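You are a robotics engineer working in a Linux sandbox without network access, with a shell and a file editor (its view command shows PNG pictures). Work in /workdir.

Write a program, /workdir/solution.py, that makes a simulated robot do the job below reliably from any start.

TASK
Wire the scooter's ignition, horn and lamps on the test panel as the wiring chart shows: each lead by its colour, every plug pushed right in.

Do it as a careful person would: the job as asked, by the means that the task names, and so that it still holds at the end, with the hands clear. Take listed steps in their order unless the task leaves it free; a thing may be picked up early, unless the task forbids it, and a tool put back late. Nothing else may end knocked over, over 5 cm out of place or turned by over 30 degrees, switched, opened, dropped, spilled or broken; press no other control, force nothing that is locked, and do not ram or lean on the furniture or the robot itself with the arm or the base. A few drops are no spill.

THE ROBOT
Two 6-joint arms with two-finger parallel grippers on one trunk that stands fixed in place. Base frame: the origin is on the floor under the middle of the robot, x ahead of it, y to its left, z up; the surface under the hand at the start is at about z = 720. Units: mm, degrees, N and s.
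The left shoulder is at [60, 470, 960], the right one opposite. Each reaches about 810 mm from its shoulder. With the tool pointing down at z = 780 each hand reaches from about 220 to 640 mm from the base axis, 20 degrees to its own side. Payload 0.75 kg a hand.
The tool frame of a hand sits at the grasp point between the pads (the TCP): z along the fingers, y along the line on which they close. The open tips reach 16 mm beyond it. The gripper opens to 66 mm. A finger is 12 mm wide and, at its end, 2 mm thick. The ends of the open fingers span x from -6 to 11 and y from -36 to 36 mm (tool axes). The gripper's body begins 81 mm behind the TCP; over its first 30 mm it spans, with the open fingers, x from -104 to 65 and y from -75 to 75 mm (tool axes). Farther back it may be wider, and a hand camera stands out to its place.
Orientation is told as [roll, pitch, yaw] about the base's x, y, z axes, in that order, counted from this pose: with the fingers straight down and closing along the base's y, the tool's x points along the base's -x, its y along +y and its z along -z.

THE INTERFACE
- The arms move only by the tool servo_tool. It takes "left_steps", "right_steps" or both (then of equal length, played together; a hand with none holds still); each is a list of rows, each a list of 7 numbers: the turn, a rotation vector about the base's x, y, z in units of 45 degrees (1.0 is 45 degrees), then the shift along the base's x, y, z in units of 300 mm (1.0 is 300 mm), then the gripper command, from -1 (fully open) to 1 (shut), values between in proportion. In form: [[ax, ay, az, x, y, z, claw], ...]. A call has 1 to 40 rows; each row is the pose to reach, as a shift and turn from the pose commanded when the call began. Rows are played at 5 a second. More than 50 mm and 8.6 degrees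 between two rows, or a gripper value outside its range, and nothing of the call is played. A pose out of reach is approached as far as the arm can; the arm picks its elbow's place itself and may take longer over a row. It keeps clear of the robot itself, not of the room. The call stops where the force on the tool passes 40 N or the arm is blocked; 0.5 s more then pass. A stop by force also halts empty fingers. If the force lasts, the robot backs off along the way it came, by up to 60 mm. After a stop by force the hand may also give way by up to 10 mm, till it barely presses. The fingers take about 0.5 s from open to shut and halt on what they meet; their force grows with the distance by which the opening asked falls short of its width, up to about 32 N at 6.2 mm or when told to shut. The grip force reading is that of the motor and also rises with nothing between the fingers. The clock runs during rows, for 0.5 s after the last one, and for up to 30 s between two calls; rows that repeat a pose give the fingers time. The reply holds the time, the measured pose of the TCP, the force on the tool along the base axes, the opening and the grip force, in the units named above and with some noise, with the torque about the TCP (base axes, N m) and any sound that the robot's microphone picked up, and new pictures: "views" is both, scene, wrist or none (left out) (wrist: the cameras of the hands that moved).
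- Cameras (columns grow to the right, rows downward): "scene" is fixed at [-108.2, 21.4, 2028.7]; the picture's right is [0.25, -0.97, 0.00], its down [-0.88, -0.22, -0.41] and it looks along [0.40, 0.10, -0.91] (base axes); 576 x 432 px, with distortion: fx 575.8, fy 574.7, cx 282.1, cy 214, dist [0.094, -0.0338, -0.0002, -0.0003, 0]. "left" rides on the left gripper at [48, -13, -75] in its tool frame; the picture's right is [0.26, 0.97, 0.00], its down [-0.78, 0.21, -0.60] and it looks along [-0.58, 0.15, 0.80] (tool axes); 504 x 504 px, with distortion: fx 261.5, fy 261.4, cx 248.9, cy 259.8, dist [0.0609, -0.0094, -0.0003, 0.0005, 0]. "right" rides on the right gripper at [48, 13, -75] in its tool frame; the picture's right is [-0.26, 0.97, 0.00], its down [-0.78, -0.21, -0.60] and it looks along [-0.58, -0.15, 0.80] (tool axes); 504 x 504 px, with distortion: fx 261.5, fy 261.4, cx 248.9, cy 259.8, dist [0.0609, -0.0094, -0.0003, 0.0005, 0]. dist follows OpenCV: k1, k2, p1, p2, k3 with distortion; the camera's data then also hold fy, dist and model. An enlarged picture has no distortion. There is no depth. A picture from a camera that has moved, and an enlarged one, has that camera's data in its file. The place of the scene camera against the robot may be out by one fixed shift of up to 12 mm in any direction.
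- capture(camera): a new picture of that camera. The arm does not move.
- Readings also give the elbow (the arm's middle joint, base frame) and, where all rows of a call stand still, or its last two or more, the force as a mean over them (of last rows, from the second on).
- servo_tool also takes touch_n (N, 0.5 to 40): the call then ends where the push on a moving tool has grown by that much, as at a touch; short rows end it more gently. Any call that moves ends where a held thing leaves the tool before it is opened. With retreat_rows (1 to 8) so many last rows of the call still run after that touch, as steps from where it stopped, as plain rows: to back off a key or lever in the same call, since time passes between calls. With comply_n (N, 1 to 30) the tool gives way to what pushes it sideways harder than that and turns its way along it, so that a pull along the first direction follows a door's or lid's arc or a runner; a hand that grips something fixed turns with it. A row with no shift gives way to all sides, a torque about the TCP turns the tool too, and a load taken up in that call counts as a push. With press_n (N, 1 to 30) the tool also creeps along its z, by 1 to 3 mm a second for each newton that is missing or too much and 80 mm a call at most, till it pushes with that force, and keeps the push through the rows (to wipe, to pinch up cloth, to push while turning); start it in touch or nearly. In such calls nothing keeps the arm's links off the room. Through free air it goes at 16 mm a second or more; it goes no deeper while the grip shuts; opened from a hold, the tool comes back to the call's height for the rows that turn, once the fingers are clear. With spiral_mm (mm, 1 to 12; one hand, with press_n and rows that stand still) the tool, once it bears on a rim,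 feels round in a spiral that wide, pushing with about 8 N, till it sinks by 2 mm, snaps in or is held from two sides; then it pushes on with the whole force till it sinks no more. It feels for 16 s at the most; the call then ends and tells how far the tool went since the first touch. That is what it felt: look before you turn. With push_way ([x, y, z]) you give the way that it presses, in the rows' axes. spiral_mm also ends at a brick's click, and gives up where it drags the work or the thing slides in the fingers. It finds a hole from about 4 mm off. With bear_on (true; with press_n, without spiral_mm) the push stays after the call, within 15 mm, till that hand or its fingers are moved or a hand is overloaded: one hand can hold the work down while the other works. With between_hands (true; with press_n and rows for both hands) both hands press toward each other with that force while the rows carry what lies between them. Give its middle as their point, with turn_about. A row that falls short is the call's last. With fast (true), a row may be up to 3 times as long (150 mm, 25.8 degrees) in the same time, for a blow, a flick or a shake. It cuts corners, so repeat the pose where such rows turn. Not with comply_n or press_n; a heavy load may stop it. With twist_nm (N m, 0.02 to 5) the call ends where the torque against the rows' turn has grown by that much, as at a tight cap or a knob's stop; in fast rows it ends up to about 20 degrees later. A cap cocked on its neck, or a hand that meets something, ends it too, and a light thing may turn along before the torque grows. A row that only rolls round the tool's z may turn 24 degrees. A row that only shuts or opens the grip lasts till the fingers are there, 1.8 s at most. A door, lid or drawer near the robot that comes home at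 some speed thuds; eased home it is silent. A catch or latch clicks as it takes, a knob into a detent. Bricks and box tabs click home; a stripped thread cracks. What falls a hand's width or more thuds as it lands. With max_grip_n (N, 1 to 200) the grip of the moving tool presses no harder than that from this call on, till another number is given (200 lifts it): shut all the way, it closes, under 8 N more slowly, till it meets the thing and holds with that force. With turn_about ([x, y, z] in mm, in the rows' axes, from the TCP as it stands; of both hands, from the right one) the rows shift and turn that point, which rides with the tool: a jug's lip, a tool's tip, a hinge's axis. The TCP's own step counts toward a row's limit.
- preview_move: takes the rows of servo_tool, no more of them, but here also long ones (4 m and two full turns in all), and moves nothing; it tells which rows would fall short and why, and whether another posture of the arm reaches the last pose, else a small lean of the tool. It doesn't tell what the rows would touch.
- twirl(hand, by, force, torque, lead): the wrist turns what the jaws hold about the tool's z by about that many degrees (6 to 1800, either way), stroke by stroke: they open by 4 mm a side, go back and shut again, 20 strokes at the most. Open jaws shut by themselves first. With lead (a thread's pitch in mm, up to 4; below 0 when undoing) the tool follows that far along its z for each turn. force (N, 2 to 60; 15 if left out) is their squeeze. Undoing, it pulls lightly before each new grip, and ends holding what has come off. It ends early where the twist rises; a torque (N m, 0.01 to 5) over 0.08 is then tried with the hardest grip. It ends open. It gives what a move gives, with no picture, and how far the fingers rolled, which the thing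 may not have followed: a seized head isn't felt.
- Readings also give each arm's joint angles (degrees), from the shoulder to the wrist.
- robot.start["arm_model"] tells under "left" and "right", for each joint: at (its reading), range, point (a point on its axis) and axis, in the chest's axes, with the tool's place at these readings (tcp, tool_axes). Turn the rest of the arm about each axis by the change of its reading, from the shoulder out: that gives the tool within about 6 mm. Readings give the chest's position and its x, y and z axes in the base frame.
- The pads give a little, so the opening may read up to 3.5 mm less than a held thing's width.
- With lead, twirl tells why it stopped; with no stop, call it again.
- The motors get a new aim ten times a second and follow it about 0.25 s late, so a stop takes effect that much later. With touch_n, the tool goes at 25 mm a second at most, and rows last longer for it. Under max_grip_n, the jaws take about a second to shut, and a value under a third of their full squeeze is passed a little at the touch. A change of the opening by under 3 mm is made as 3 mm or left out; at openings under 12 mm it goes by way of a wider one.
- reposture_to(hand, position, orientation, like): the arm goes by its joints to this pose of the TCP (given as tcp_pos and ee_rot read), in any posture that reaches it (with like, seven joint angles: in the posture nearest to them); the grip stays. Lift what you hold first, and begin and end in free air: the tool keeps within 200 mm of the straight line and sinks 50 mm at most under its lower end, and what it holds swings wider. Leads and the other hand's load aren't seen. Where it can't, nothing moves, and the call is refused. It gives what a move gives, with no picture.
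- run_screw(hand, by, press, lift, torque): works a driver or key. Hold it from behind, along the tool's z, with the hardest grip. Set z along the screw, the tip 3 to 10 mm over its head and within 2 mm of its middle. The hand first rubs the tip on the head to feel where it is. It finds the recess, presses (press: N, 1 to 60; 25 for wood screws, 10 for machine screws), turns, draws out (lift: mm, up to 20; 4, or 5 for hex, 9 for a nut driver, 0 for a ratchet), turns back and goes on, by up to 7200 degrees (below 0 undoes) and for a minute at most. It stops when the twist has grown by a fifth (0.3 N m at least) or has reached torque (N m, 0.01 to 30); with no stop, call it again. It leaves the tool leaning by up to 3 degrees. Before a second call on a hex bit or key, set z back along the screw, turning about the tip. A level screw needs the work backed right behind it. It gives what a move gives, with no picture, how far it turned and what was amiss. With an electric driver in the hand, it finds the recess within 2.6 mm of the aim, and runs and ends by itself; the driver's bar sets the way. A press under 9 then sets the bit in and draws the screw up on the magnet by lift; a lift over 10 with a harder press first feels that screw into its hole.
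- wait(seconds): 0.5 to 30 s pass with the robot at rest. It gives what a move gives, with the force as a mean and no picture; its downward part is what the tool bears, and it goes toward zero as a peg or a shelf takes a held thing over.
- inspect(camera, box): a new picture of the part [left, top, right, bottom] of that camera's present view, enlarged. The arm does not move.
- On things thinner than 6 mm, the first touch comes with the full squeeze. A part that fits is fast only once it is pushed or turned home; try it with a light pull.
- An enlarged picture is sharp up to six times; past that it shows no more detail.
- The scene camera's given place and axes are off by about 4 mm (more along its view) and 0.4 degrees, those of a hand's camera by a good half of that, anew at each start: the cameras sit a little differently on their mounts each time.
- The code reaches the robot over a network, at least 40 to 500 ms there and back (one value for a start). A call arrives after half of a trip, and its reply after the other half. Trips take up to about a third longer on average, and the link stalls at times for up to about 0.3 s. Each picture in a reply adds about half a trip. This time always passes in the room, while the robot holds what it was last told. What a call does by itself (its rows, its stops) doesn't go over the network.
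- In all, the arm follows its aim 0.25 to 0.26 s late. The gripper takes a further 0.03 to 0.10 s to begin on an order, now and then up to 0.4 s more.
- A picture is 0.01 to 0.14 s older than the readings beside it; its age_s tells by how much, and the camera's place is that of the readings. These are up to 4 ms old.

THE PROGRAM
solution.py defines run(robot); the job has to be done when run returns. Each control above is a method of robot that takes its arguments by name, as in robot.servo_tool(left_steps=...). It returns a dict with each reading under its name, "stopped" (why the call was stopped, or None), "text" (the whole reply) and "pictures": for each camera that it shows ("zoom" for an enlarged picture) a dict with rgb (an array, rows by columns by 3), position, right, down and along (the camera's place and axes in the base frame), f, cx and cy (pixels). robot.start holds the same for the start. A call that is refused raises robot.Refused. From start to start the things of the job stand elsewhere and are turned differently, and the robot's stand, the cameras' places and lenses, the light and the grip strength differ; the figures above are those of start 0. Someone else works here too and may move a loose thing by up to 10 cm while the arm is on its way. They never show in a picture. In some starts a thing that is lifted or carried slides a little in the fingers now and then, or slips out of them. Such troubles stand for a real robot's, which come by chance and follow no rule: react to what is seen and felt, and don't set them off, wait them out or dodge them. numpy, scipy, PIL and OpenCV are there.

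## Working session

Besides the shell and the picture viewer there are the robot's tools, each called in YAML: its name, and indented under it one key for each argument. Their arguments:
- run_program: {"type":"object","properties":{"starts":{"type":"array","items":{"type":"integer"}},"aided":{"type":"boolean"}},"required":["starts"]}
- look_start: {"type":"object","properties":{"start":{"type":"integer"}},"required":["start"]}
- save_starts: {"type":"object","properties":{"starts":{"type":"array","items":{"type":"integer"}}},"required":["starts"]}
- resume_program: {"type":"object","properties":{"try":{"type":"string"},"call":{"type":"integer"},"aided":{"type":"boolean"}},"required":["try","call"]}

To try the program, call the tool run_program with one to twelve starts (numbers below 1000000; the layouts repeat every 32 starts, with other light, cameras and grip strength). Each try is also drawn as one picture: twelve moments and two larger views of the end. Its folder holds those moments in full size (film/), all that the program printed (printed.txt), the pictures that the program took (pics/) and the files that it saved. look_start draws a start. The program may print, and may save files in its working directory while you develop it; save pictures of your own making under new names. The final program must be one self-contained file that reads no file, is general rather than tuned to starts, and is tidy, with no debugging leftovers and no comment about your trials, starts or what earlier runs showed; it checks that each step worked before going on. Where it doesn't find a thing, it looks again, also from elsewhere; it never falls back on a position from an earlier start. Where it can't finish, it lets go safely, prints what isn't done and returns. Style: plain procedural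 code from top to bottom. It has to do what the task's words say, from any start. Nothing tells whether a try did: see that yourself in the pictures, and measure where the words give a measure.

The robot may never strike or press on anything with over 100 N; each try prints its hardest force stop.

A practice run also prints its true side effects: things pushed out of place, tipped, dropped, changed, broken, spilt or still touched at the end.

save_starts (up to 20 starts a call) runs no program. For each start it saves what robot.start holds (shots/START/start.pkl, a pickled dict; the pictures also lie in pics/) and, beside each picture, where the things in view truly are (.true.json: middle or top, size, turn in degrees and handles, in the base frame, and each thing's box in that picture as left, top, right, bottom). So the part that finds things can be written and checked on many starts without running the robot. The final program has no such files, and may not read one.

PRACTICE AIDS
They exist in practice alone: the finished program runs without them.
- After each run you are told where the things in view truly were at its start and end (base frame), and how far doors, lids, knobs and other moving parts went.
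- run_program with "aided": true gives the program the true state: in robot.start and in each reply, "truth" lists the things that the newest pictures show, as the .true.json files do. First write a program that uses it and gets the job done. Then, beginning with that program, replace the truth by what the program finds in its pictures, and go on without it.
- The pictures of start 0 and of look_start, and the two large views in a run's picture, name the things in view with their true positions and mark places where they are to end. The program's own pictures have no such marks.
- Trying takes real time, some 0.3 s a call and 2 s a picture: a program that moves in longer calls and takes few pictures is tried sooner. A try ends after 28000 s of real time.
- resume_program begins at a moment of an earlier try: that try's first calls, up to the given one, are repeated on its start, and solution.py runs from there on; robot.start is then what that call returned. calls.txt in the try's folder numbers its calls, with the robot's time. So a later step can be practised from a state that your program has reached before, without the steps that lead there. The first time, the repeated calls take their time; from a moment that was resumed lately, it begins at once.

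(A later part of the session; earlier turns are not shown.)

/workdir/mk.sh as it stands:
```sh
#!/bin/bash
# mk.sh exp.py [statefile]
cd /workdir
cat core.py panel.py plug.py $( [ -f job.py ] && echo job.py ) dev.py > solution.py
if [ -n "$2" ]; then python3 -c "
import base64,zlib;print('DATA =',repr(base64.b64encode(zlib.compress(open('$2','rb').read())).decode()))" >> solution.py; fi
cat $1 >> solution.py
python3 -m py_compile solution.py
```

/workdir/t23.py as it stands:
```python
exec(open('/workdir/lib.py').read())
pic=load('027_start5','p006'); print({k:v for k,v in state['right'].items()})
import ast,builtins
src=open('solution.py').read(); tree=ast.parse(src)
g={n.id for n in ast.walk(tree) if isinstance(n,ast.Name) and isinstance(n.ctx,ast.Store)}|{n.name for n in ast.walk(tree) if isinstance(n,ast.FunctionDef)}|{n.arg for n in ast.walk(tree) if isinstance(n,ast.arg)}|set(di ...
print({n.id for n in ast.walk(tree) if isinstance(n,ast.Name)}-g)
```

```bash
cd /workdir; cat job.py
```

```text
# ---------------------------------------------------------------- the wiring chart

# Each lead and its two sockets, in the order in which they are wired.
WIRING = {'red': ('MAGNETO IGN', 'COIL IGN'),
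          'yellow': ('MAGNETO LIGHT', 'SWITCH IN'),
          'white': ('COIL STOP', 'SWITCH STOP'),
          'green': ('HORN HORN', 'SWITCH HORN'),
          'blue': ('HEADLAMP HEAD', 'SWITCH HEAD'),
          'purple': ('SWITCH TAIL', 'TAIL LAMP TAIL')}

# These leads cross aslant from the far row to these sockets of the near one, so their loops could sag over sockets that are still empty.
CROSSING = {'white': 'SWITCH STOP', 'green': 'SWITCH HORN', 'blue': 'SWITCH HEAD'}

# The free ends of these leads would be dragged to places where they are hard to take, so they are set down in front of the panel:
# at the first y, from where the cord passes beside the first socket, or at the second if the cord is seen to lie across that.
LANDINGS = {'white': (42, 65), 'green': (-30, -55), 'blue': (-30, -5), 'purple': (-245, -220)}


# ---------------------------------------------------------------- room to move

# Upright shapes: x, y, half length, half width, rounding and top.
FIXTURES = [
    (0, 0, 2000, 2000, 0, BOARD_Z), (0, 0, *PLATE_HALF, 0, PLATE_Z),
    (-4, 142, 14, 39.5, 0, 0), (-4, 42, 14, 39.5, 0, 0), (-4, -50, 14, 21.5, 0, 0), (-4, -140, 14, 21.5, 0, 0),  # socket blocks
    (-72, 35, 14, 99.5, 0, 0), (-72, -115, 14, 21.5, 0, 0),
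    (58, 142, 44, 44, 44, 10), (56, 42, 17, 35, 0, 14), (80, 42, 15, 8, 0, 8), (58, -50, 36, 36, 36, 0),  # magneto, coil, horn
    (58, -140, 44, 44, 44, 24), (-70, -163, 16, 22, 0, 2), (-70, 163, 19, 24, 0, 10),  # lamps, switch
    (0, 200, 20, 5, 0, -28), (0, -200, 20, 5, 0, -28), (110, 0, 5, 20, 0, -28), (-110, 0, 5, 20, 0, -28),  # cleats
    (265, 0, 100, 330, 0, -10), (276, 0, 100, 330, 0, 40), (289, 0, 100, 330, 0, 100), (305, 0, 100, 330, 0, 220),  # chart
    (0, 770, 2000, 200, 0, 2000), (220, -740, 300, 300, 0, 200)]  # wall, engine
TRUNK = (0, 0, 172, 600, 0, 885)
OVER_LOOPS = 150  # the level that the leads' loops stay under


def lattice(xs, ys, zs):
    return np.stack(np.meshgrid(xs, ys, zs), -1).reshape(-1, 3).astype(float)


def hand_points(opening):
    """Points on the fingers, the gripper's body, the two cameras and the wrist, in the tool's frame."""
    sections = np.array([(-81, -30, 25, 2, 40), (-30, -18, 16, 2, 25), (-6, -9.3, 12.2, 1, 14), (16, -1.4, 8.9, 0, 2)])
    parts = []
    for z in (16, 11, 5, -2, -10, -20, -32, -45, -60):
        back, front, inner, outer = (np.interp(z, sections[:, 0], column) for column in sections.T[1:])
        parts.append(lattice([back, front], np.outer([-1, 1], np.array([inner, outer]) + opening / 2).ravel(), z))
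    across = np.linspace(-1, 1, 5)
    return np.vstack(parts + [
        lattice([-30, 25], np.linspace(-75, 75, 13), [-81, -125]), lattice([-35, 35], [-35, 35], [-160, -200]),
        lattice([36, 48], 20 * across, -72), lattice([50, 66], 30 * across, [-81, -110]),
        lattice([-55, -80], 25 * across, -81), lattice(-104, 25 * across, [-96, -130])])


def distance_to(shapes, points):
    s = np.reshape(shapes, (-1, 6))
    d = np.abs(points[:, None, :2] - s[:, :2]) - s[:, 2:4] + s[:, 4:5]
    flat = norm(d.clip(0), axis=2) + d.max(2).clip(None, 0) - s[:, 4]
    high = points[:, None, 2] - s[:, 5]
    return np.where((flat > 0) & (high > 0), np.hypot(flat, high), np.maximum(flat, high)).min(1, initial=1e3)


def seated_shapes(top):
    return [(*SOCKETS[socket][:2], 7, 7, 7, top) for socket in state['seated']]


def awkwardness(hand, T, points):
    """A price for a pose: it grows toward the joints' limits and toward things, and is endless beyond them."""
    panel = nudge(state['x'][:6])
    q = inverse(hand, panel @ T) - state['x'][arm_part(hand)][OFFSET]
    slack = np.minimum(q - LIMITS[0], LIMITS[1] - q)
    if slack.min() < 0:
        return np.inf
    placed, reach = apply(T, points), norm(points - FINGERTIP, axis=1)
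    room = np.minimum(distance_to(FIXTURES + seated_shapes(36), placed), distance_to([TRUNK], apply(panel, placed))) - 0.04 * reach
    if room.min() < 0:
        return np.inf
    crowded = (1 - room / (1 + 0.08 * reach)).clip(0).max()
    brushed = (1 - distance_to(seated_shapes(75), placed) / 15).clip(0, 1).max()
    return ((1 - slack / [20, 20, 20, 20, 27, 20]).clip(0) ** 2).sum() * 4 + crowded * 4 + brushed * 2


def raised(T, height):
    return frame(p=height * UP) @ T


def above(T, points, level):
    """The pose lifted, if need be, till all the points are at this level."""
    return raised(T, max(0, level - apply(T, points)[:, 2].min()))


def holding(hand):
    return state[hand]['opening'] == 0 and 9 < state[hand]['gap'] < 16


def way_up(hand, q, points, level):
    """Joint readings from q straight up till the points are at this level. The tool stays parallel unless a joint would straighten."""
    start = true_tool(hand, q)
    path = [q] + line(hand, start, above(start, points, level), 20)
    if np.any(np.min(path, 0)[[2, 4]] < np.minimum(q[[2, 4]] - 2, [32, 16])) or np.abs(np.diff(path, axis=0)).max() > 20:
        path = [bring_to(hand, q, true_tool(hand, step)[:3, 3]) for step in path]
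    return path


def travel(hand, T, level=OVER_LOOPS, load=()):
    """Go to T by way of a level that the hand and its load stay above."""
    points = np.vstack([hand_points(state[hand]['opening']), *load])
    for _ in range(3):
        up, down = (way_up(hand, q, points, level) for q in (state[hand]['q'], joints_for(hand, T)))
        first, last = up[-1], down[-1]
        start, end = (true_tool(hand, q)[:3, 3] for q in (first, last))
        n = int(max(np.abs(last - first).max() / 7, norm(end - start) / 35)) + 1
        across = []
        for s in np.arange(1, n) / n:
            q = first + (last - first) * s
            pose = frame(true_tool(hand, q)[:3, :3], start + (end - start) * s)
            across.append(bring_to(hand, q, above(pose, points, level)[:3, 3]))
        follow(hand, up[1:] + across + down[::-1], hold=1)
        if norm(tool(hand)[:3, 3] - T[:3, 3]) < 20:
            return True
        note(hand, 'SHORT', T[:3, 3])  # DEBUG
        if len(load) and not holding(hand):
            break
    return False


def right_wrist(hand):
    """If the wrist has bent through to its other side, lift the hand and bring the arm back to its usual posture."""
    robot = state['robot']
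    if state['reply'][hand + '_joint angles'][5] < 0:
        note(hand, 'FLIPPED')  # DEBUG
        glide(hand, above(tool(hand), hand_points(66), 200))
        try:
            take_readings(robot.reposture_to(hand=hand, position=[310, -440 * SIDE[hand], SOCKET_HEIGHT + 260], orientation=[0, 0, 0],
                                             like=robot.start[hand + '_joint angles']))
        except robot.Refused as reason:
            print(f'The {hand} arm stays in its posture:', reason)


def park(hand):
    right_wrist(hand)
    travel(hand, inv(nudge(state['x'][:6])) @ frame(attitude(0, 0), (310, -440 * SIDE[hand], SOCKET_HEIGHT + 260)))


def call_up(hand):
    """Make this the hand at work, with the other one out of its way."""
    if state['at work'] not in (None, hand):
        park(state['at work'])
    right_wrist(hand)
    state['at work'] = hand


def outward(hand, point):
    return heading_of(apply(nudge(state['x'][:6]), point) - state[hand]['shoulder'])


# ---------------------------------------------------------------- getting to know the arms

def viewpoint(target, R, distance):
    return frame(R, np.array(target, float) - distance * R[:, 2] - 10 * R[:, 0])


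def learn_arm(hand):
    """Look at the panel from several sides, to learn where the arm, its camera and its fingers truly are."""
    call_up(hand)
    pics = []
    side = -SIDE[hand]
    for (x, y), swing, tilt, distance in [((-30, 90), 30, 0, 190), ((-30, 20), 80, 25, 90), ((-30, 40), 85, 50, 80),
                                          ((-30, 100), -25, 0, 100), ((-10, 130), 115, -35, 90), ((-30, 40), 0, 35, 110)]:
        target = np.array([x, y * side, 0])
        options = [viewpoint(target, attitude(outward(hand, target) + side * swing * s, tilt + more), distance)
                   for s in (1, 0.75, 0.5, 0.25, 0) for more in (0, -15, 15, 30, 45)]
        T = next((T for T in options if awkwardness(hand, T, hand_points(66)) < 3), None)
        if T is not None:
            travel(hand, T, 60)
            pics.append(look(hand))
            note(hand, 'learn', pics[-1]['marks'], pic=pics[-1])  # DEBUG
            if not pics[0]['marks']:
                return False
    if sum(pic['marks'] > 0 for pic in pics) < 3:
        return False
    find_fingers(hand, pics)
    return True


# ---------------------------------------------------------------- finding plugs

LOOKOUTS = [(x, y, BOARD_Z) for y in (260, -260, 100, -100, 370, -370) for x in (-110, 50)] + [(-140, 0, BOARD_Z)]


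def close_up(hand, point, half):
    """An enlarged picture of what lies within so many mm of a point."""
    arm = state[hand]
    T = tool(hand) @ tool_camera(hand)
    pic = dict(f=262, cx=252, cy=252, T=T)
    size = np.clip(half * pic['f'] / max(apply(inv(T), point)[2], 30), 42, 250)
    corner = np.clip(pixels(pic, point) - size, 0, 504 - 2 * size)
    pic = dict(state['robot'].inspect(camera=hand, box=[int(b) for b in (*corner, *(corner + 2 * size))])['pictures']['zoom'])
    arm['q'] = inverse(hand, camera_frame(pic) @ inv(arm['mount']))
    return dict(pic, T=tool(hand) @ tool_camera(hand))


def measure_plug(hand, colour, P, doubt, sway):
    """The pose of the plug that should be near P, or None if too few of its edges are seen or it seems to stand on its tail."""
    pic = close_up(hand, P[:3, 3], 30 + 2 * doubt)
    ray = unit(P[:3, 3] - pic['T'][:3, 3])
    rough, score = match_plug(pic, colour, P, doubt * np.eye(3) + 1.5 * doubt * np.outer(ray, ray), sway)
    fits = []
    for start, rounds in ((P, 0), (rough, 0), (rough, 2), (P, 2)):
        if all(share < 0.8 for _, share in fits):
            fits.append(fit_plug(pic, start, rounds))
    if all(share < 0.67 for _, share in fits):
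        fits.append(fit_plug(pic, best_fit(fit_plug(pic, start, 0) for start in lookalikes(rough, ray))[0]))
    P, share = best_fit(fits)
    note(hand, 'plug', colour, score, share, P[:3, 3], P[:3, 2], pic=pic, plug=P)  # DEBUG
    return P if share > 0.62 and P[2, 2] < 0.8 else None


def mouth(socket):
    return np.array([*SOCKETS[socket][:2], 0.0])


def standing_plug(socket, short=0):
    return plug_frame(mouth(socket) + (BODY + short) * UP, -UP)


def sockets_of(colour):
    return [socket for socket, lead in state['seated'].items() if lead == colour]


def stands_in(P, sockets):
    return any(norm(P[:3, 3] - mouth(socket) - BODY * UP) < 16 and P[2, 2] < -0.5 for socket in sockets)


def is_plugged_in(pic, P, colour):
    """Whether what was seen at P is a plug that is known to be in a socket, be it by its line of sight alone."""
    ray = unit(P[:3, 3] - pic['T'][:3, 3])
    return stands_in(P, state['seated']) or any(norm(np.cross(mouth(seat) + BODY * UP - P[:3, 3], ray)) < 10 for seat in sockets_of(colour))


def overlook(target, turned, slant=0):
    """Bring the nearer hand's camera over a place and take a picture."""
    options = [(awkwardness(hand, T, hand_points(66)) + abs(tilt - slant) / 15 + abs(swing - turned) / 20 + (hand != state['at work']) * 2
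                + SIDE[hand] * target[1] / 100, hand, T)
               for hand in SIDE for swing in range(-120, 121, 30) for tilt in (0, -15, 15, 30, 45)
               for T in [above(viewpoint(target, attitude(outward(hand, target) + swing, tilt), 180), hand_points(66), 120)]]
    price, hand, T = min(options, key=lambda option: option[0])
    if price == np.inf:
        return None
    call_up(hand)
    travel(hand, T)
    if state[hand]['opening'] < 66:
        set_opening(hand, 66, rows=3)
    return look(hand)


def check_panel():
    """Look whether the panel is still where it was, and find it anew if it has been shifted."""
    for y in (60, -60):
        pic, known = overlook(np.array([-120, y, BOARD_Z]), 0), state['P'].copy()
        if pic is not None and pic['marks'] < 10:
            state['P'][:6, :6] += np.diag([0, 0, 3, 20, 20, 0]) ** 2
            pic = look(pic['hand'])
        if pic is not None: note(pic['hand'], 'panel', pic['marks'], state['x'][:6], pic=pic)  # DEBUG
        if pic is not None and pic['marks']:
            return
        state['P'] = known


def survey():
    """Look over the board on both sides of the panel, and note for each lead the plug that lies nearest to its first socket."""
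    places = {colour: [] for colour in WIRING}
    for target in LOOKOUTS[:4]:
        pic = overlook(np.array(target, float), 0)
        if pic is not None: note(pic['hand'], 'survey', target, pic['marks'], pic=pic)  # DEBUG
        for colour, known in places.items():
            for rough in spot_plugs(pic, colour)[:3] if pic is not None else ():
                if len(known) < 2 and all(norm(rough[:2, 3] - place[:2]) > 25 for place in known):
                    P = measure_plug(pic['hand'], colour, rough, 4, 0.3)
                    known += [] if P is None else [P[:3, 3]]
    for colour, (socket, _) in WIRING.items():
        state['last seen'][colour] = min(places[colour], key=lambda place: norm(place - mouth(socket)), default=mouth(socket))
    note('left', 'surveyed', *places.values())  # DEBUG


def find_loose_plugs(colour, socket):
    """The plugs of a colour that are not known to be in a socket; the search begins where the lead was last seen."""
    near = state['last seen'][colour]
    views = [(near, 0), (near, 60), (near, -60)] + [(place, 0) for place in sorted(LOOKOUTS, key=lambda place: norm(place - near))]
    found, wanted = [], 2 - len(sockets_of(colour))
    for n, (target, turned) in enumerate(views):
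        if len(found) == wanted or (n >= 3 and any(easiest_grasp(P, socket)[0] < np.inf for P in found)):
            break
        pic = overlook(np.array(target, float), turned)
        if pic is None:
            continue
        note(pic['hand'], 'overlook', target, pic['marks'], pic=pic)  # DEBUG
        roughs = [rough for rough in spot_plugs(pic, colour) if not is_plugged_in(pic, rough, colour)][:5]
        if socket in state['tried'] and norm(target[:2] - mouth(socket)[:2]) < 100:
            roughs.append(standing_plug(socket, 3))
        for rough in roughs:
            if len(found) < wanted and all(norm(rough[:3, 3] - other[:3, 3]) > 10 for other in found):
                P = measure_plug(pic['hand'], colour, rough, 4, 0.3)
                if P is not None and not is_plugged_in(pic, P, colour) and all(norm(P[:3, 3] - other[:3, 3]) > 10 for other in found):
                    found.append(P)
    return found


# ---------------------------------------------------------------- taking hold

GOOD_ANGLES, RELEASE = (50, 56, 61), 26
< truncated lines 312-546 >
...lean = (-145, 22, 110, 70, 35) if far_row else (-138, 0, -110, -90, 60)
    state['last seen'][colour] = landing = np.array([x, y, BOARD_Z])
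    arc = apply(frame(turn([0, 0, way]), landing), [(14, side, 316), (-2, side, 245), (-74, side, 216), (-141, side, 161)])
    wave(hand, [np.r_[tool(hand)[:2, 3], 280], *arc], -100, heading, way, lean)


def lies_across(pic, colour, socket):
    """Whether a cord of this colour is seen across the socket's mouth, where the plug would pinch it."""
    return sample(colour_map(pic['rgb'], colour), pixels(pic, mouth(socket) + lattice(range(-5, 6), range(-7, 8), 0))).mean() > 0.1


def lay_loop(hand, socket, other):
    """Stretch the lead and bring its second plug down leaning, so that the loop falls away from the sockets that are still empty."""
    span = mouth(socket) - mouth(other)
    back = np.cross(unit(span), UP)
    stretch = min(norm(span) + 45, 170)
    top = mouth(other) + stretch * unit(span) + (20 + np.sqrt(190 ** 2 - stretch ** 2)) * UP
    places = [top + 15 * back, mouth(socket) + 20 * back + 70 * UP, mouth(socket) + 50 * UP]
    wave(hand, places, 90, plan_insertion(hand, state[hand]['plug'], socket)[1], heading_of(back), 50)


# ---------------------------------------------------------------- plugging in

FINGER_CORNER = np.array([8.9, 0.0, 16.0])
HOME = 0.7  # a plug that seems to stand higher than this is not right in


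def steer(hand, point, place):
    follow(hand, [bring_to(hand, state[hand]['q'], place, point)], hold=1)


def touch_down(hand, tip, target):
    """Steer the pin down onto the socket's mouth. It aims a little short, since the arm slides outward as it presses."""
    target = target - 1.1 * zyz(outward(hand, target), 90)[:, 2]
    trail = [apply(tool(hand), tip) - target]  # DEBUG
    for height in (6, 4, 3, 3, 3, 3):
        miss = apply(tool(hand), tip) - target
        if norm(miss[:2]) > 0.9 or miss[2] > 4.5:
            steer(hand, tip, target + height * UP)
            trail.append(apply(tool(hand), tip) - target)  # DEBUG
    for height in (-1, -3):
        steer(hand, tip, target + height * UP)
        trail.append(apply(tool(hand), tip) - target)  # DEBUG
    note(hand, 'enter', *trail[-4:])  # DEBUG


def push(hand, point, place, forces, closing, width=0.35):
    """Press a point of the tool down, harder each round, with a closing round after a snap, and ease off. Tells whether it snapped.
    The push rocks round, since a plug jams unless it stands straight; only the light rounds are used far above the place."""
    arm = state[hand]
    out = zyz(outward(hand, place), 90)[:, 2]
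    aim, snaps, bias = arm['q'] + arm['slack'], state['snaps'], 0
    miss = apply(tool(hand), point) - place
    trail = ['B']  # DEBUG
    for force in (*forces, None):
        last = state['snaps'] > snaps
        if last:
            force = closing
        elif force is None or (miss[2] < 4.5 if force < 6 else miss[2] > 7):
            continue
        q = bring_to(hand, arm['q'], place + max(miss[2] - 4, 0) * UP, point)
        sway = [min(force / 2, 6) * (np.sin(a) * out + width * np.cos(a) * np.cross(UP, out)) for a in -np.arange(7) * np.pi / 3] + [0]
        aims = [q + yielding(hand, q, point, side + bias * out - force * UP) for side in sway]
        done = play(hand, aims, aim)
        aim = aims[-1] if done else arm['q']
        miss = apply(tool(hand), point) - place
        bias = np.clip(bias - 2 * (miss @ out + 0.08 * force), -4, 4)
        trail += [force, np.array([miss @ out, miss @ np.cross(UP, out), miss[2] + place[2]]), round(arm['force'][2]), '*' * (state['snaps'] - snaps)]  # DEBUG
        if last or not done or norm(miss[:2]) > 4 or norm(arm['force']) > 34 or (miss[2] < -2.5 and state['snaps'] == snaps):
            break
    note(hand, 'pushed', *trail)  # DEBUG
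    play(hand, [(aim + arm['q']) / 2, arm['q']], aim)
    arm['slack'] = np.zeros(6)
    return state['snaps'] > snaps


def shortfall(hand, socket, near=True):
    """How far the plug that stands in the socket is from being right down, or None if none is seen there.
    A lean can only be told from near by; from afar the plug is taken to stand straight."""
    expected = standing_plug(socket, 1)
    pic = close_up(hand, expected[:3, 3], 34)
    starts = [standing_plug(socket, short) @ nudge([0, 0, roll, 0, 0, 0]) for short in (0, 3, 6, 10) for roll in (-15, 0, 15)]
    P, share = best_fit(fit_outline([pic], plug_outline, start, (2, 2, 15, 2, 2, 3), [2.2, 1.4, 0.8, 0.5]) for start in starts)
    if near:
        P, share = best_fit([(P, share), fit_plug(pic, P, 2), fit_plug(pic, expected, 2)])
    note(hand, 'plug', 'standing', 0.0, share, P[:3, 3], P[:3, 2], pic=pic, plug=P)  # DEBUG
    eye = pic['T'][:3, 3] - mouth(socket)
    ray = P[:3, 3] - mouth(socket) - eye
    centre = eye - ray * (eye[:2] @ ray[:2]) / (ray[:2] @ ray[:2])
    fitting = share > 0.52 and P[2, 2] < -0.95 and norm(centre[:2]) < 3 and norm(centre - eye - ray) < 0.06 * norm(ray)
    return centre[2] - BODY if fitting else None


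def withdraw(hand):
    """Draw the fingers back along themselves, since a finger that rises under the arch of a lead catches on it."""
    poses = [tool(hand) @ frame(p=-back * UP) for back in (32, 22, 12)]
    T = next((T for T in poses if awkwardness(hand, T, hand_points(RELEASE)) < np.inf), poses[-1])
    note(hand, 'withdraw', norm(T[:3, 3] - tool(hand)[:3, 3]))  # DEBUG
    glide(hand, T, step=12, hold=0)


def see_home(hand, colour, socket, snapped):
    """With the open fingers just behind a socket: tell whether a plug stands in it, and note how far that is from right down.
    It is pushed by its tail, where the fingers cannot slide, till it is down or has snapped in and goes no farther."""
    lowest = np.inf
    for attempt in range(5):
        short = shortfall(hand, socket)
        note(hand, 'short', short)  # DEBUG
        if short is None:
            short = 0.3 if snapped else 4
        if short < 0.1 or attempt == 4 or (short > lowest - 0.25 and (snapped or short < HOME)):
            state['seated'][socket], state['short'][socket] = colour, short
            break
        lowest = min(lowest, short)
        place = mouth(socket) + 1.5 * unit(tool(hand)[:3, 2] * [1, 1, 0]) + (2 * BODY + 1.5 + lowest) * UP
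        for back in (8, 3, 0, 0):
            steer(hand, FINGER_CORNER + back * UP, place + back / 2 * UP)
        set_opening(hand, 0, rows=4)
        if state[hand]['gap'] < 3:
            let_go(hand)
            break
        forces = (12, 17, 22, 25, 27, 28, 28)
        snapped |= push(hand, FINGER_CORNER, place * [1, 1, 0] + (2 * BODY + 3) * UP, forces, 25, 0.35 if attempt == 0 else 0.8)
        let_go(hand)
        look(hand)
    withdraw(hand)
    return socket in state['seated']


def best_way_to(socket):
    """The price, the heading and the hand of the easiest way to a plug that stands in the socket."""
    return min((*plan_insertion(hand, ideal_hold(GOOD_ANGLES[0]), socket), hand) for hand in SIDE)


def push_again(colour, socket):
    """Go with the better placed hand to a plug that may stand too high in its socket, and tell whether it is there."""
    state['seated'].pop(socket, None)
    price, heading, hand = best_way_to(socket)
    if price == np.inf:
        state['seated'][socket], state['short'][socket] = colour, state['short'].get(socket, np.inf)
        return True
    call_up(hand)
    state[hand]['opening'] = RELEASE
    T = upright(ideal_hold(GOOD_ANGLES[0]), socket, -4, heading)
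    travel(hand, T @ frame(p=-35 * UP))
    look(hand)
    glide(hand, T @ frame(p=-14 * UP), step=8)
    look(hand)
    if see_home(hand, colour, socket, False):
        return True
    state['last seen'][colour] = mouth(socket)
    return False


def insert(hand, colour, socket):
    """Carry the held plug to the socket and push it in, and tell whether it stands there."""
    arm = state[hand]
    for attempt, (along, across) in enumerate([(0, 0), (0, 0), (1.5, 0), (-1.5, 0), (0, 1.5), (0, -1.5)]):
        price, heading = plan_insertion(hand, arm['plug'], socket)
        note(hand, 'insertion', price, heading)  # DEBUG
        if price == np.inf or not carry(hand, colour, upright(arm['plug'], socket, 22, heading)):
            return False
        glide(hand, upright(arm['plug'], socket, 10, heading), step=8)
        pic = look(hand, (90, 0, 410, 320))
        note(hand, 'over', pic['marks'], pic=pic)  # DEBUG
        if not check_hold(hand, colour) or not arm['recognised']:
            return False
        if attempt == 0 and colour in LANDINGS and not sockets_of(colour) and lies_across(pic, colour, socket):
            note(hand, 'ACROSS')  # DEBUG
            hang_out(hand, colour, socket, LANDINGS[colour][1])
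            continue
        if awkwardness(hand, upright(arm['plug'], socket, -15, heading), hand_points(RELEASE)) == np.inf:
            continue
        state['tried'].add(socket)
        tip = apply(arm['plug'], PIN_TIP * UP)
        touch_down(hand, tip, mouth(socket) + turn([0, 0, heading]) @ [along, across, 0])
        firm = not arm['shallow'] and bool(price < 2)
        snapped = push(hand, tip, mouth(socket) - 11 * UP, (3, 4, 5, 9, 13) + (17, 20, 22) * firm, 17 if firm else 13)
        if snapped or (apply(tool(hand), tip)[2] < -4 and check_hold(hand, colour) and apply(tool(hand) @ arm['plug'], PIN_TIP * UP)[2] < -6):
            let_go(hand)
            if not snapped and best_way_to(socket)[0] < price - 1.5:
                withdraw(hand)
                return push_again(colour, socket)
            return see_home(hand, colour, socket, snapped)
        glide(hand, raised(tool(hand), 20), step=5)
        if not check_hold(hand, colour):
            return False
    return False


def connect(colour, socket):
    """Get a plug of this colour into the socket, and tell whether that worked."""
    for attempt in range(7):
        if attempt:
            check_panel()
        plugs = find_loose_plugs(colour, socket)
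        if any(stands_in(P, [socket]) for P in plugs) and push_again(colour, socket):
            return True
        if not plugs:
            return False
        prices = [easiest_grasp(P, socket) for P in plugs]
        note('left', 'options', prices)  # DEBUG
        i = np.argmin([price + norm(P[:3, 3] - state['last seen'][colour]) / 3 for (price, _), P in zip(prices, plugs)])
        (price, hand), other = prices[i], plugs[i - 1][:3, 3]
        state['last seen'][colour] = other
        if price == np.inf:
            return False
        if not pick(hand, colour, plugs[i], socket):
            continue
        if plan_insertion(hand, state[hand]['plug'], socket)[0] < np.inf:
            if colour in CROSSING and sockets_of(colour):
                lay_loop(hand, socket, *sockets_of(colour))
            elif colour in LANDINGS and not sockets_of(colour):
                hang_out(hand, colour, socket, LANDINGS[colour][0])
            elif prices[i - 1][0] == np.inf:
                tow(hand, colour, other)
            if holding(hand) and insert(hand, colour, socket):
                return True
        if holding(hand):
            lay_down(hand, colour, socket)
        else:
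            state['last seen'][colour] = np.r_[tool(hand)[:2, 3], PLATE_Z]
    return False


def wire_lead(colour):
    """Put both plugs of a lead in. One that stands a little high may have been caught on its own cord, so it is pushed again after both."""
    for _ in range(2):
        if (all(socket in state['seated'] or connect(colour, socket) for socket in WIRING[colour])
                and all(state['short'][socket] < HOME / 2 or push_again(colour, socket) for socket in WIRING[colour])):
            return
        check_panel()


# ---------------------------------------------------------------- checking the work

def is_empty(pic, socket):
    """Whether the socket's ring shows, which a plug would cover."""
    score = match_mark(pic, pic['rgb'].astype(np.float32).mean(2), pic['T'], state['marks'][list(SOCKETS).index(socket)], 2, 3)
    return score is not None and score.max() > 0.8


def faulty_sockets():
    """Look at every plug once more, since work on its neighbours may have drawn it out, and tell which are out or high in all views."""
    shorts = {socket: [] for socket in state['seated']}
    for turned in (0, 60, -60):
        for y in (-100, 0, 110):
            near = [socket for socket in shorts if abs(SOCKETS[socket][1] - y) < 65 and min(shorts[socket], default=np.inf) > 2]
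            pic = overlook(np.array([-35, y, BODY]), turned, 15) if near else None
            if pic is not None: note(pic['hand'], 'check', y, turned, pic['marks'], pic=pic)  # DEBUG
            for socket in near if pic is not None and pic['marks'] else ():
                short = np.inf if is_empty(pic, socket) else shortfall(pic['hand'], socket, near=False)
                note(pic['hand'], 'checked', socket, short)  # DEBUG
                shorts[socket] += [] if short is None else [short]
    note('left', 'unseen', [socket for socket in shorts if not shorts[socket]])  # DEBUG
    return {socket: min(seen) for socket, seen in shorts.items() if min(seen, default=0) > 2}


# ---------------------------------------------------------------- the job

def find_panel():
    """Find the panel and learn both arms by it; if that fails, the arms are moved aside for another look."""
    for _ in range(3):
        state['x'] = np.r_[panel_from_afar(), np.zeros(60)]
        state['P'] = np.diag(np.r_[0.1, 0.1, 2, 15, 15, 1, ARM_SPREAD, ARM_SPREAD] ** 2)
        if learn_arm('right') and learn_arm('left'):
            return True
        for hand in SIDE:
            park(hand)
    return False


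def wire_panel():
    for _ in range(3):
        for colour in WIRING:
            wire_lead(colour)
        faulty = faulty_sockets()
        if not faulty and len(state['seated']) == len(SOCKETS):
            return
        state['short'].update(faulty)
        for socket in faulty:
            push_again(state['seated'][socket], socket)


def run(robot):
    start_up(robot)
    state.update({'marks': draw_marks(), 'seated': {}, 'short': {}, 'tried': set(), 'prices': {}, 'rests': {},
                  'last seen': {}, 'at work': 'right'})
    try:
        if find_panel():
            dump('learnt')  # DEBUG
            survey()
            wire_panel()
        else:
            print('The panel was not found.')
    except robot.Refused as reason:
        print('A move was refused:', reason)
    if holding(state['at work']):
        let_go(state['at work'])
    park(state['at work'])
    for colour, sockets in WIRING.items():
        for socket in sockets:
            if socket not in state['seated']:
                print(f'Not done: there is no {colour} plug in {socket}.')
            elif state['short'][socket] > HOME:
                print(f'Not done: the {colour} plug in {socket} may not be right in.')
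    scene((-20, 0, 30), 300); print(' ' * 3000)  # DEBUG
```

```bash
cd /workdir; sed -n 310,548p job.py
```

```text
GOOD_ANGLES, RELEASE = (50, 56, 61), 26


def grasp_pose(P, angle, lean=0, shallow=0):
    """The tool's pose on a plug, with this angle between fingers and pin, leaning to the side about the plug's axis."""
    R = turn([0, -angle, 0])
    fingertip = np.array([shallow - 4.7 + 5.15 * abs(R[2, 2]), 0, 3])
    return plug_frame(P[:3, 3], P[:3, 2]) @ frame(turn([0, 0, lean])) @ frame(R, fingertip - R @ FINGERTIP)


def hover(G, height):
    """The grasp drawn back so that the plug stays in the plane between the fingers."""
    return frame(p=height * unit(UP - G[:3, 1] * G[2, 1] - 0.2 * G[:3, 2])) @ G


def shifted(G, before, after):
    """A grasp that was planned for one pose of the plug, moved along to another."""
    return plug_frame(after[:3, 3], after[:3, 2], G[:3, 1]) @ inv(plug_frame(before[:3, 3], before[:3, 2], G[:3, 1])) @ G


def agree(P, other):
    return P is not None and norm(P[:3, 3] - other[:3, 3]) < 6 and P[:3, 2] @ other[:3, 2] > 0.99


def upright(H, socket, height, heading):
    """The tool's pose that holds the plug over a socket with the pin's tip at a height. H is the plug's pose in the hand."""
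    plug = plug_frame((*SOCKETS[socket][:2], height + PIN_TIP), -UP, -zyz(heading, 90)[:, 2])
    return plug @ inv(plug_frame(H[:3, 3], H[:3, 2], -UP))


def plan_insertion(hand, H, socket):
    """The price and the heading of the easiest way to put the held plug into the socket."""
    if not 35 < np.degrees(np.arccos(H[2, 2])) < 66:
        return np.inf, 0
    points = hand_points(RELEASE)
    return min((max(awkwardness(hand, upright(H, socket, z, heading), points) for z in (-15, 30)) + abs(wrap(heading - 25)) / 60, heading)
               for heading in range(-130, 131, 5))


def ideal_hold(angle):
    """The pose in the hand of a plug that is held as planned."""
    return inv(grasp_pose(np.eye(4), angle)) @ plug_frame((0, 0, 0), UP)


def insertion_price(hand, angle, socket):
    """What it will cost to put a plug that is held at this angle straight into the socket.
    The right arm is too far away to lean the last plug of a crossing lead well."""
    key = hand, angle, socket, *state['seated']
    if key not in state['prices']:
        state['prices'][key] = plan_insertion(hand, ideal_hold(angle), socket)[0] + abs(angle - GOOD_ANGLES[0]) / 6
    return state['prices'][key] + 5 * (hand == 'right' and socket in CROSSING.values())


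def plan_grasp(hand, P, socket):
    """The price and the figures of the best grasp on a plug; one that has to be followed by a second grasp costs more."""
    best = np.inf, None
    regrasp = min(min(insertion_price(hand, angle, socket) for angle in GOOD_ANGLES) + 9, 22)
    if inverse(hand, nudge(state['x'][:6]) @ frame(attitude(outward(hand, P[:3, 3]), 60), P[:3, 3]))[2] < LIMITS[0, 2]:
        return best
    for angle in GOOD_ANGLES + (75, 90, 105, 120):
        onward = min(insertion_price(hand, angle, socket), regrasp)
        for opening, shallow in ((32, 0), (24, 1.4), (21, 2.9)):
            points = hand_points(opening)
            for lean in sorted([-7, 7, *range(-180, 180, 12)], key=abs):
                G = grasp_pose(P, angle, lean, shallow)
                price = onward + shallow * 1.5 + 4 * (1 + G[2, 2])
                if price < best[0] and G[2, 2] < -0.45:
                    price += awkwardness(hand, G, points)
                    if price < best[0] and awkwardness(hand, hover(G, 40), points) < np.inf:
                        best = price, (opening, angle, lean, shallow)
    return best


def easiest_grasp(P, socket):
    """The price and the hand of the best grasp on a plug."""
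    return min((plan_grasp(hand, P, socket)[0], hand) for hand in SIDE)


def check_hold(hand, colour):
    """Whether the fingers hold a plug. Its pose in the hand is measured anew, and kept unless a clearer view has shown the same."""
    arm = state[hand]
    if not holding(hand):
        note(hand, 'LOST')  # DEBUG
        return False
    pic = dict(close_up(hand, apply(tool(hand), FINGERTIP), 42), T=tool_camera(hand))
    fits = [fit_plug(pic, arm['plug'], 0)]
    if fits[0][1] < 0.75:
        fits += [fit_plug(pic, H, 0) for H in search_fingers(pic, colour)]
    H, share = best_fit(fits)
    arm['recognised'] = share > 0.5
    before, now = (pixels(pic, apply(pose, [PIN_TIP * UP, -BODY * UP])) for pose in (arm['plug'], H))
    moved = norm(now - before, axis=1).max() * norm(H[:3, 3] - pic['T'][:3, 3]) / pic['f']
    if share > 0.56 and (moved > 0.7 or share > min(arm['clearness'], 0.75) - 0.05):
        arm['plug'], arm['clearness'] = H, share
    note(hand, 'held', share, moved, arm['plug'] is H, arm['plug'][:3, 3], np.degrees(np.arccos(arm['plug'][2, 2])), pic=pic, plug=H)  # DEBUG
    return True


def let_go(hand):
    """Open a little and draw the fingers back."""
    set_opening(hand, RELEASE, rows=3)
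    glide(hand, raised(tool(hand) @ frame(p=-14 * UP), 10), step=8, hold=0)


def close_on(hand, colour, P, G):
    """Go to the grasp G on the plug at P, take it and lift it; tells whether it came.
    The fingers do not shut if they are held off, and open again if what they meet is no plug."""
    opening = state[hand]['opening']
    if glide(hand, G, step=3):
        settle(hand, G, tolerance=1, tries=2)
    note(hand, 'down', twist(inv(G) @ tool(hand)))  # DEBUG
    if norm(tool(hand)[:3, 3] - G[:3, 3]) < 7:
        set_opening(hand, 0, rows=4)
    if not holding(hand):
        set_opening(hand, opening, rows=3)
    state[hand].update(plug=inv(tool(hand)) @ P, clearness=0)
    glide(hand, raised(G, 30) if holding(hand) else hover(G, 40), step=12)
    return check_hold(hand, colour)


def pick(hand, colour, P, socket):
    """Take the plug that was seen at P, and tell whether it came. It is measured twice more on the way down."""
    call_up(hand)
    for _ in range(3):
        price, plan = plan_grasp(hand, P, socket)
        note(hand, 'grasp', price, plan, P[:3, 3], heading_of(P[:3, 2]))  # DEBUG
        if plan is None:
            break
        state[hand]['opening'], *grip = plan
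        state[hand]['shallow'] = grip[2] > 2
        planned, G = P, grasp_pose(P, *grip)
        P = measure_plug(hand, colour, P, 5, 0.2) if travel(hand, hover(G, 40)) else None
        if P is None:
            break
        if agree(P, planned):
            glide(hand, hover(shifted(G, planned, P), 9), step=10)
            near = measure_plug(hand, colour, P, 2, 0.1)
            return agree(near, P) and not stands_in(near, state['seated']) and close_on(hand, colour, near, shifted(G, planned, near))
    return False


def carry(hand, colour, T):
    """Bring the held plug to where the tool is at T, and tell whether it is there and still held."""
    H = state[hand]['plug']
    start, end = (apply(pose, H[:3, 3])[:2] for pose in (tool(hand), T))
    route = np.c_[np.linspace(start, end, 12), np.zeros(12)]
    loops = [(*SOCKETS[socket][:2], 7, 7, 7, 1) for socket, lead in state['seated'].items() if lead != colour]
    level = 75 if distance_to(loops, route).min() < 35 else 40 if distance_to(FIXTURES[1:2], route + PLATE_Z * UP).min() < 10 else -20
    return travel(hand, T, level if norm(end - start) > 20 else -100, [apply(H, PIN_TIP * UP)]) and check_hold(hand, colour)


# ---------------------------------------------------------------- putting a plug down for a better hold

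RESTS = [(-150, y) for y in range(-240, 241, 40)] + [(x, y) for x in (-90, -45, 0, 45, 90) for y in (-245, 245)]


def plan_rest(hand, colour, socket):
    """The tool's pose that puts the held plug on the board, at a new place from which a hand can take it well.
    If the other end is plugged in, the lead swings the plug back into line with itself, so it is laid that way."""
    H = state[hand]['plug']
    held = inv(plug_frame(H[:3, 3], H[:3, 2], -UP))
    here = apply(tool(hand), H[:3, 3])[:2]
    anchors = [SOCKETS[seat][:2] for seat in sockets_of(colour)]
    root = (anchors + [state['last seen'][colour][:2]])[0]
    leads = [place[:2] for lead, place in state['last seen'].items() if lead != colour and len(sockets_of(lead)) < 2]
    points, best = hand_points(24), (np.inf, None)
    for place in np.array(RESTS):
        if any(norm(place - anchor) > 205 for anchor in anchors):
            continue
        cost = (norm(place - here) + norm(place - SOCKETS[socket][:2])) / 100
        cost += 8 * sum(norm((place - lead) * [1, 0.7]) < 78 for lead in leads)
        cost += 8 * sum(norm(place - used) < 50 for used in state['rests'].get(socket, ()))
        for swing in (-15, 0, 15) if anchors else range(-75, 76, 15):
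            P = lying_plug(*place, BOARD_Z + RADIUS + 1, heading_of(place - root) + swing)
            price = cost + (swing / 45) ** 2
            if price < best[0]:
                price += awkwardness(hand, raised(P @ held, 3), points)
            if price < best[0]:
                price += min(30, *(insertion_price(taker, angle, socket) + awkwardness(taker, grasp_pose(P, angle), points) + (taker != hand)
                                   for taker in SIDE for angle in GOOD_ANGLES))
            if price < best[0]:
                best = price, P @ held
    note(hand, 'rest', best[0], None if best[1] is None else ((best[1] @ H)[:3, 3], heading_of((best[1] @ H)[:3, 2])))  # DEBUG
    return best[1]


def tow(hand, colour, place):
    """Carry the held plug far enough from the lead's other end, which is out of reach at this place, to draw that after it."""
    points = hand_points(0)
    poses = [true_tool(hand, bring_to(hand, state[hand]['q'], (x, y, 70))) for x, y in RESTS]
    T = min(poses, key=lambda T: abs(norm(T[:2, 3] - place[:2]) - 310) / 10 + abs(T[1, 3] - place[1]) / 40 + min(awkwardness(hand, T, points), 99))
    note(hand, 'tow', T[:3, 3])  # DEBUG
    return carry(hand, colour, T)


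def lay_down(hand, colour, socket):
    """Put the held plug on the board, to be taken again with a better hold."""
    T = plan_rest(hand, colour, socket)
    if T is None:
        glide(hand, raised(tool(hand), -60), step=5, touch_n=10)
    elif carry(hand, colour, raised(T, 20)):
        glide(hand, T, step=5)
        settle(hand, T, tolerance=1.5, tries=2)
    state['last seen'][colour] = apply(tool(hand), state[hand]['plug'][:3, 3])
    state['rests'].setdefault(socket, []).append(state['last seen'][colour][:2])
    let_go(hand)


# ---------------------------------------------------------------- keeping the leads in order

def leaning_pose(hand, place, heading, way, lean):
    """The easiest pose of the tool that has the held plug at a place, with about this heading, and its tail leaning about that way."""
    H, points = state[hand]['plug'], hand_points(0)
    options = []
    for swing, veer, more in lattice(range(-60, 46, 15), (-20, 0, 20), (-15, 0, 15)):
        R = turn((lean + more) * zyz(way + veer + 90, 90)[:, 2]) @ upright(H, 'HORN HORN', 0, heading + swing)[:3, :3]
        T = frame(R, place - R @ H[:3, 3])
        options.append((awkwardness(hand, T, points) + abs(swing) / 40 + abs(veer) / 40 + abs(more) / 20, T))
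    price, T = min(options, key=lambda option: option[0])
    return T if price < np.inf else None


def wave(hand, places, level, *lean):
    """Take the held plug through these places with its tail leaning; the way to the first one keeps above a level."""
    for T in [leaning_pose(hand, place, *lean) for place in places]:
        note(hand, 'wave', None if T is None else ((T @ state[hand]['plug'])[:3, 3], heading_of(-(T @ state[hand]['plug'])[:3, 2])))  # DEBUG
        if T is not None and holding(hand):
            travel(hand, T, level, [FINGERTIP])
            level = -100
            if state.get('watch'): scene((-60, -130, 60), 300)  # DEBUG


def hang_out(hand, colour, socket, y):
    """Lift the lead clear of the board and set its free end down in front of the panel, pointing a way that makes it easy to take."""
    far_row = SOCKETS[socket][0] > 0
    x, side, way, heading, lean = (-145, 22, 110, 70, 35) if far_row else (-138, 0, -110, -90, 60)
    state['last seen'][colour] = landing = np.array([x, y, BOARD_Z])
    arc = apply(frame(turn([0, 0, way]), landing), [(14, side, 316), (-2, side, 245), (-74, side, 216), (-141, side, 161)])
```

```bash
cd /workdir; ./mk.sh empty.py; python3 -m py_compile solution.py; python3 t23.py
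```

```text
{'shoulder': array([  60., -470.,  960.]), 'opening': 66.0, 'plug': None, 'slack': array([ 0.1 , -0.79,  0.22, -0.1 , -0.1 , -0.05]), 'seen_at': array([59.46, 32.47, 86.91,  8.14, 28.69, -4.8 ]), 'mount': array([[ -0.26,  -0.78,  -0.58,  47.7 ],
       [  0.97,  -0.21,  -0.15,  12.65],
       [  0.  ,  -0.6 ,   0.8 , -75.25],
       [  0.  ,   0.  ,   0.  ,   1.  ]]), 'q': array([59.46, 32.47, 86.91,  8.14, 28.69, -4.8 ]), 'gap': 66.1, 'force': array([ 3.2,  6.9, -1.3])}
{'base64', 'np', 'reason', 'cv2', 'pickle', 'gaussian_filter1d', 'zlib', 'Rotation'}
```

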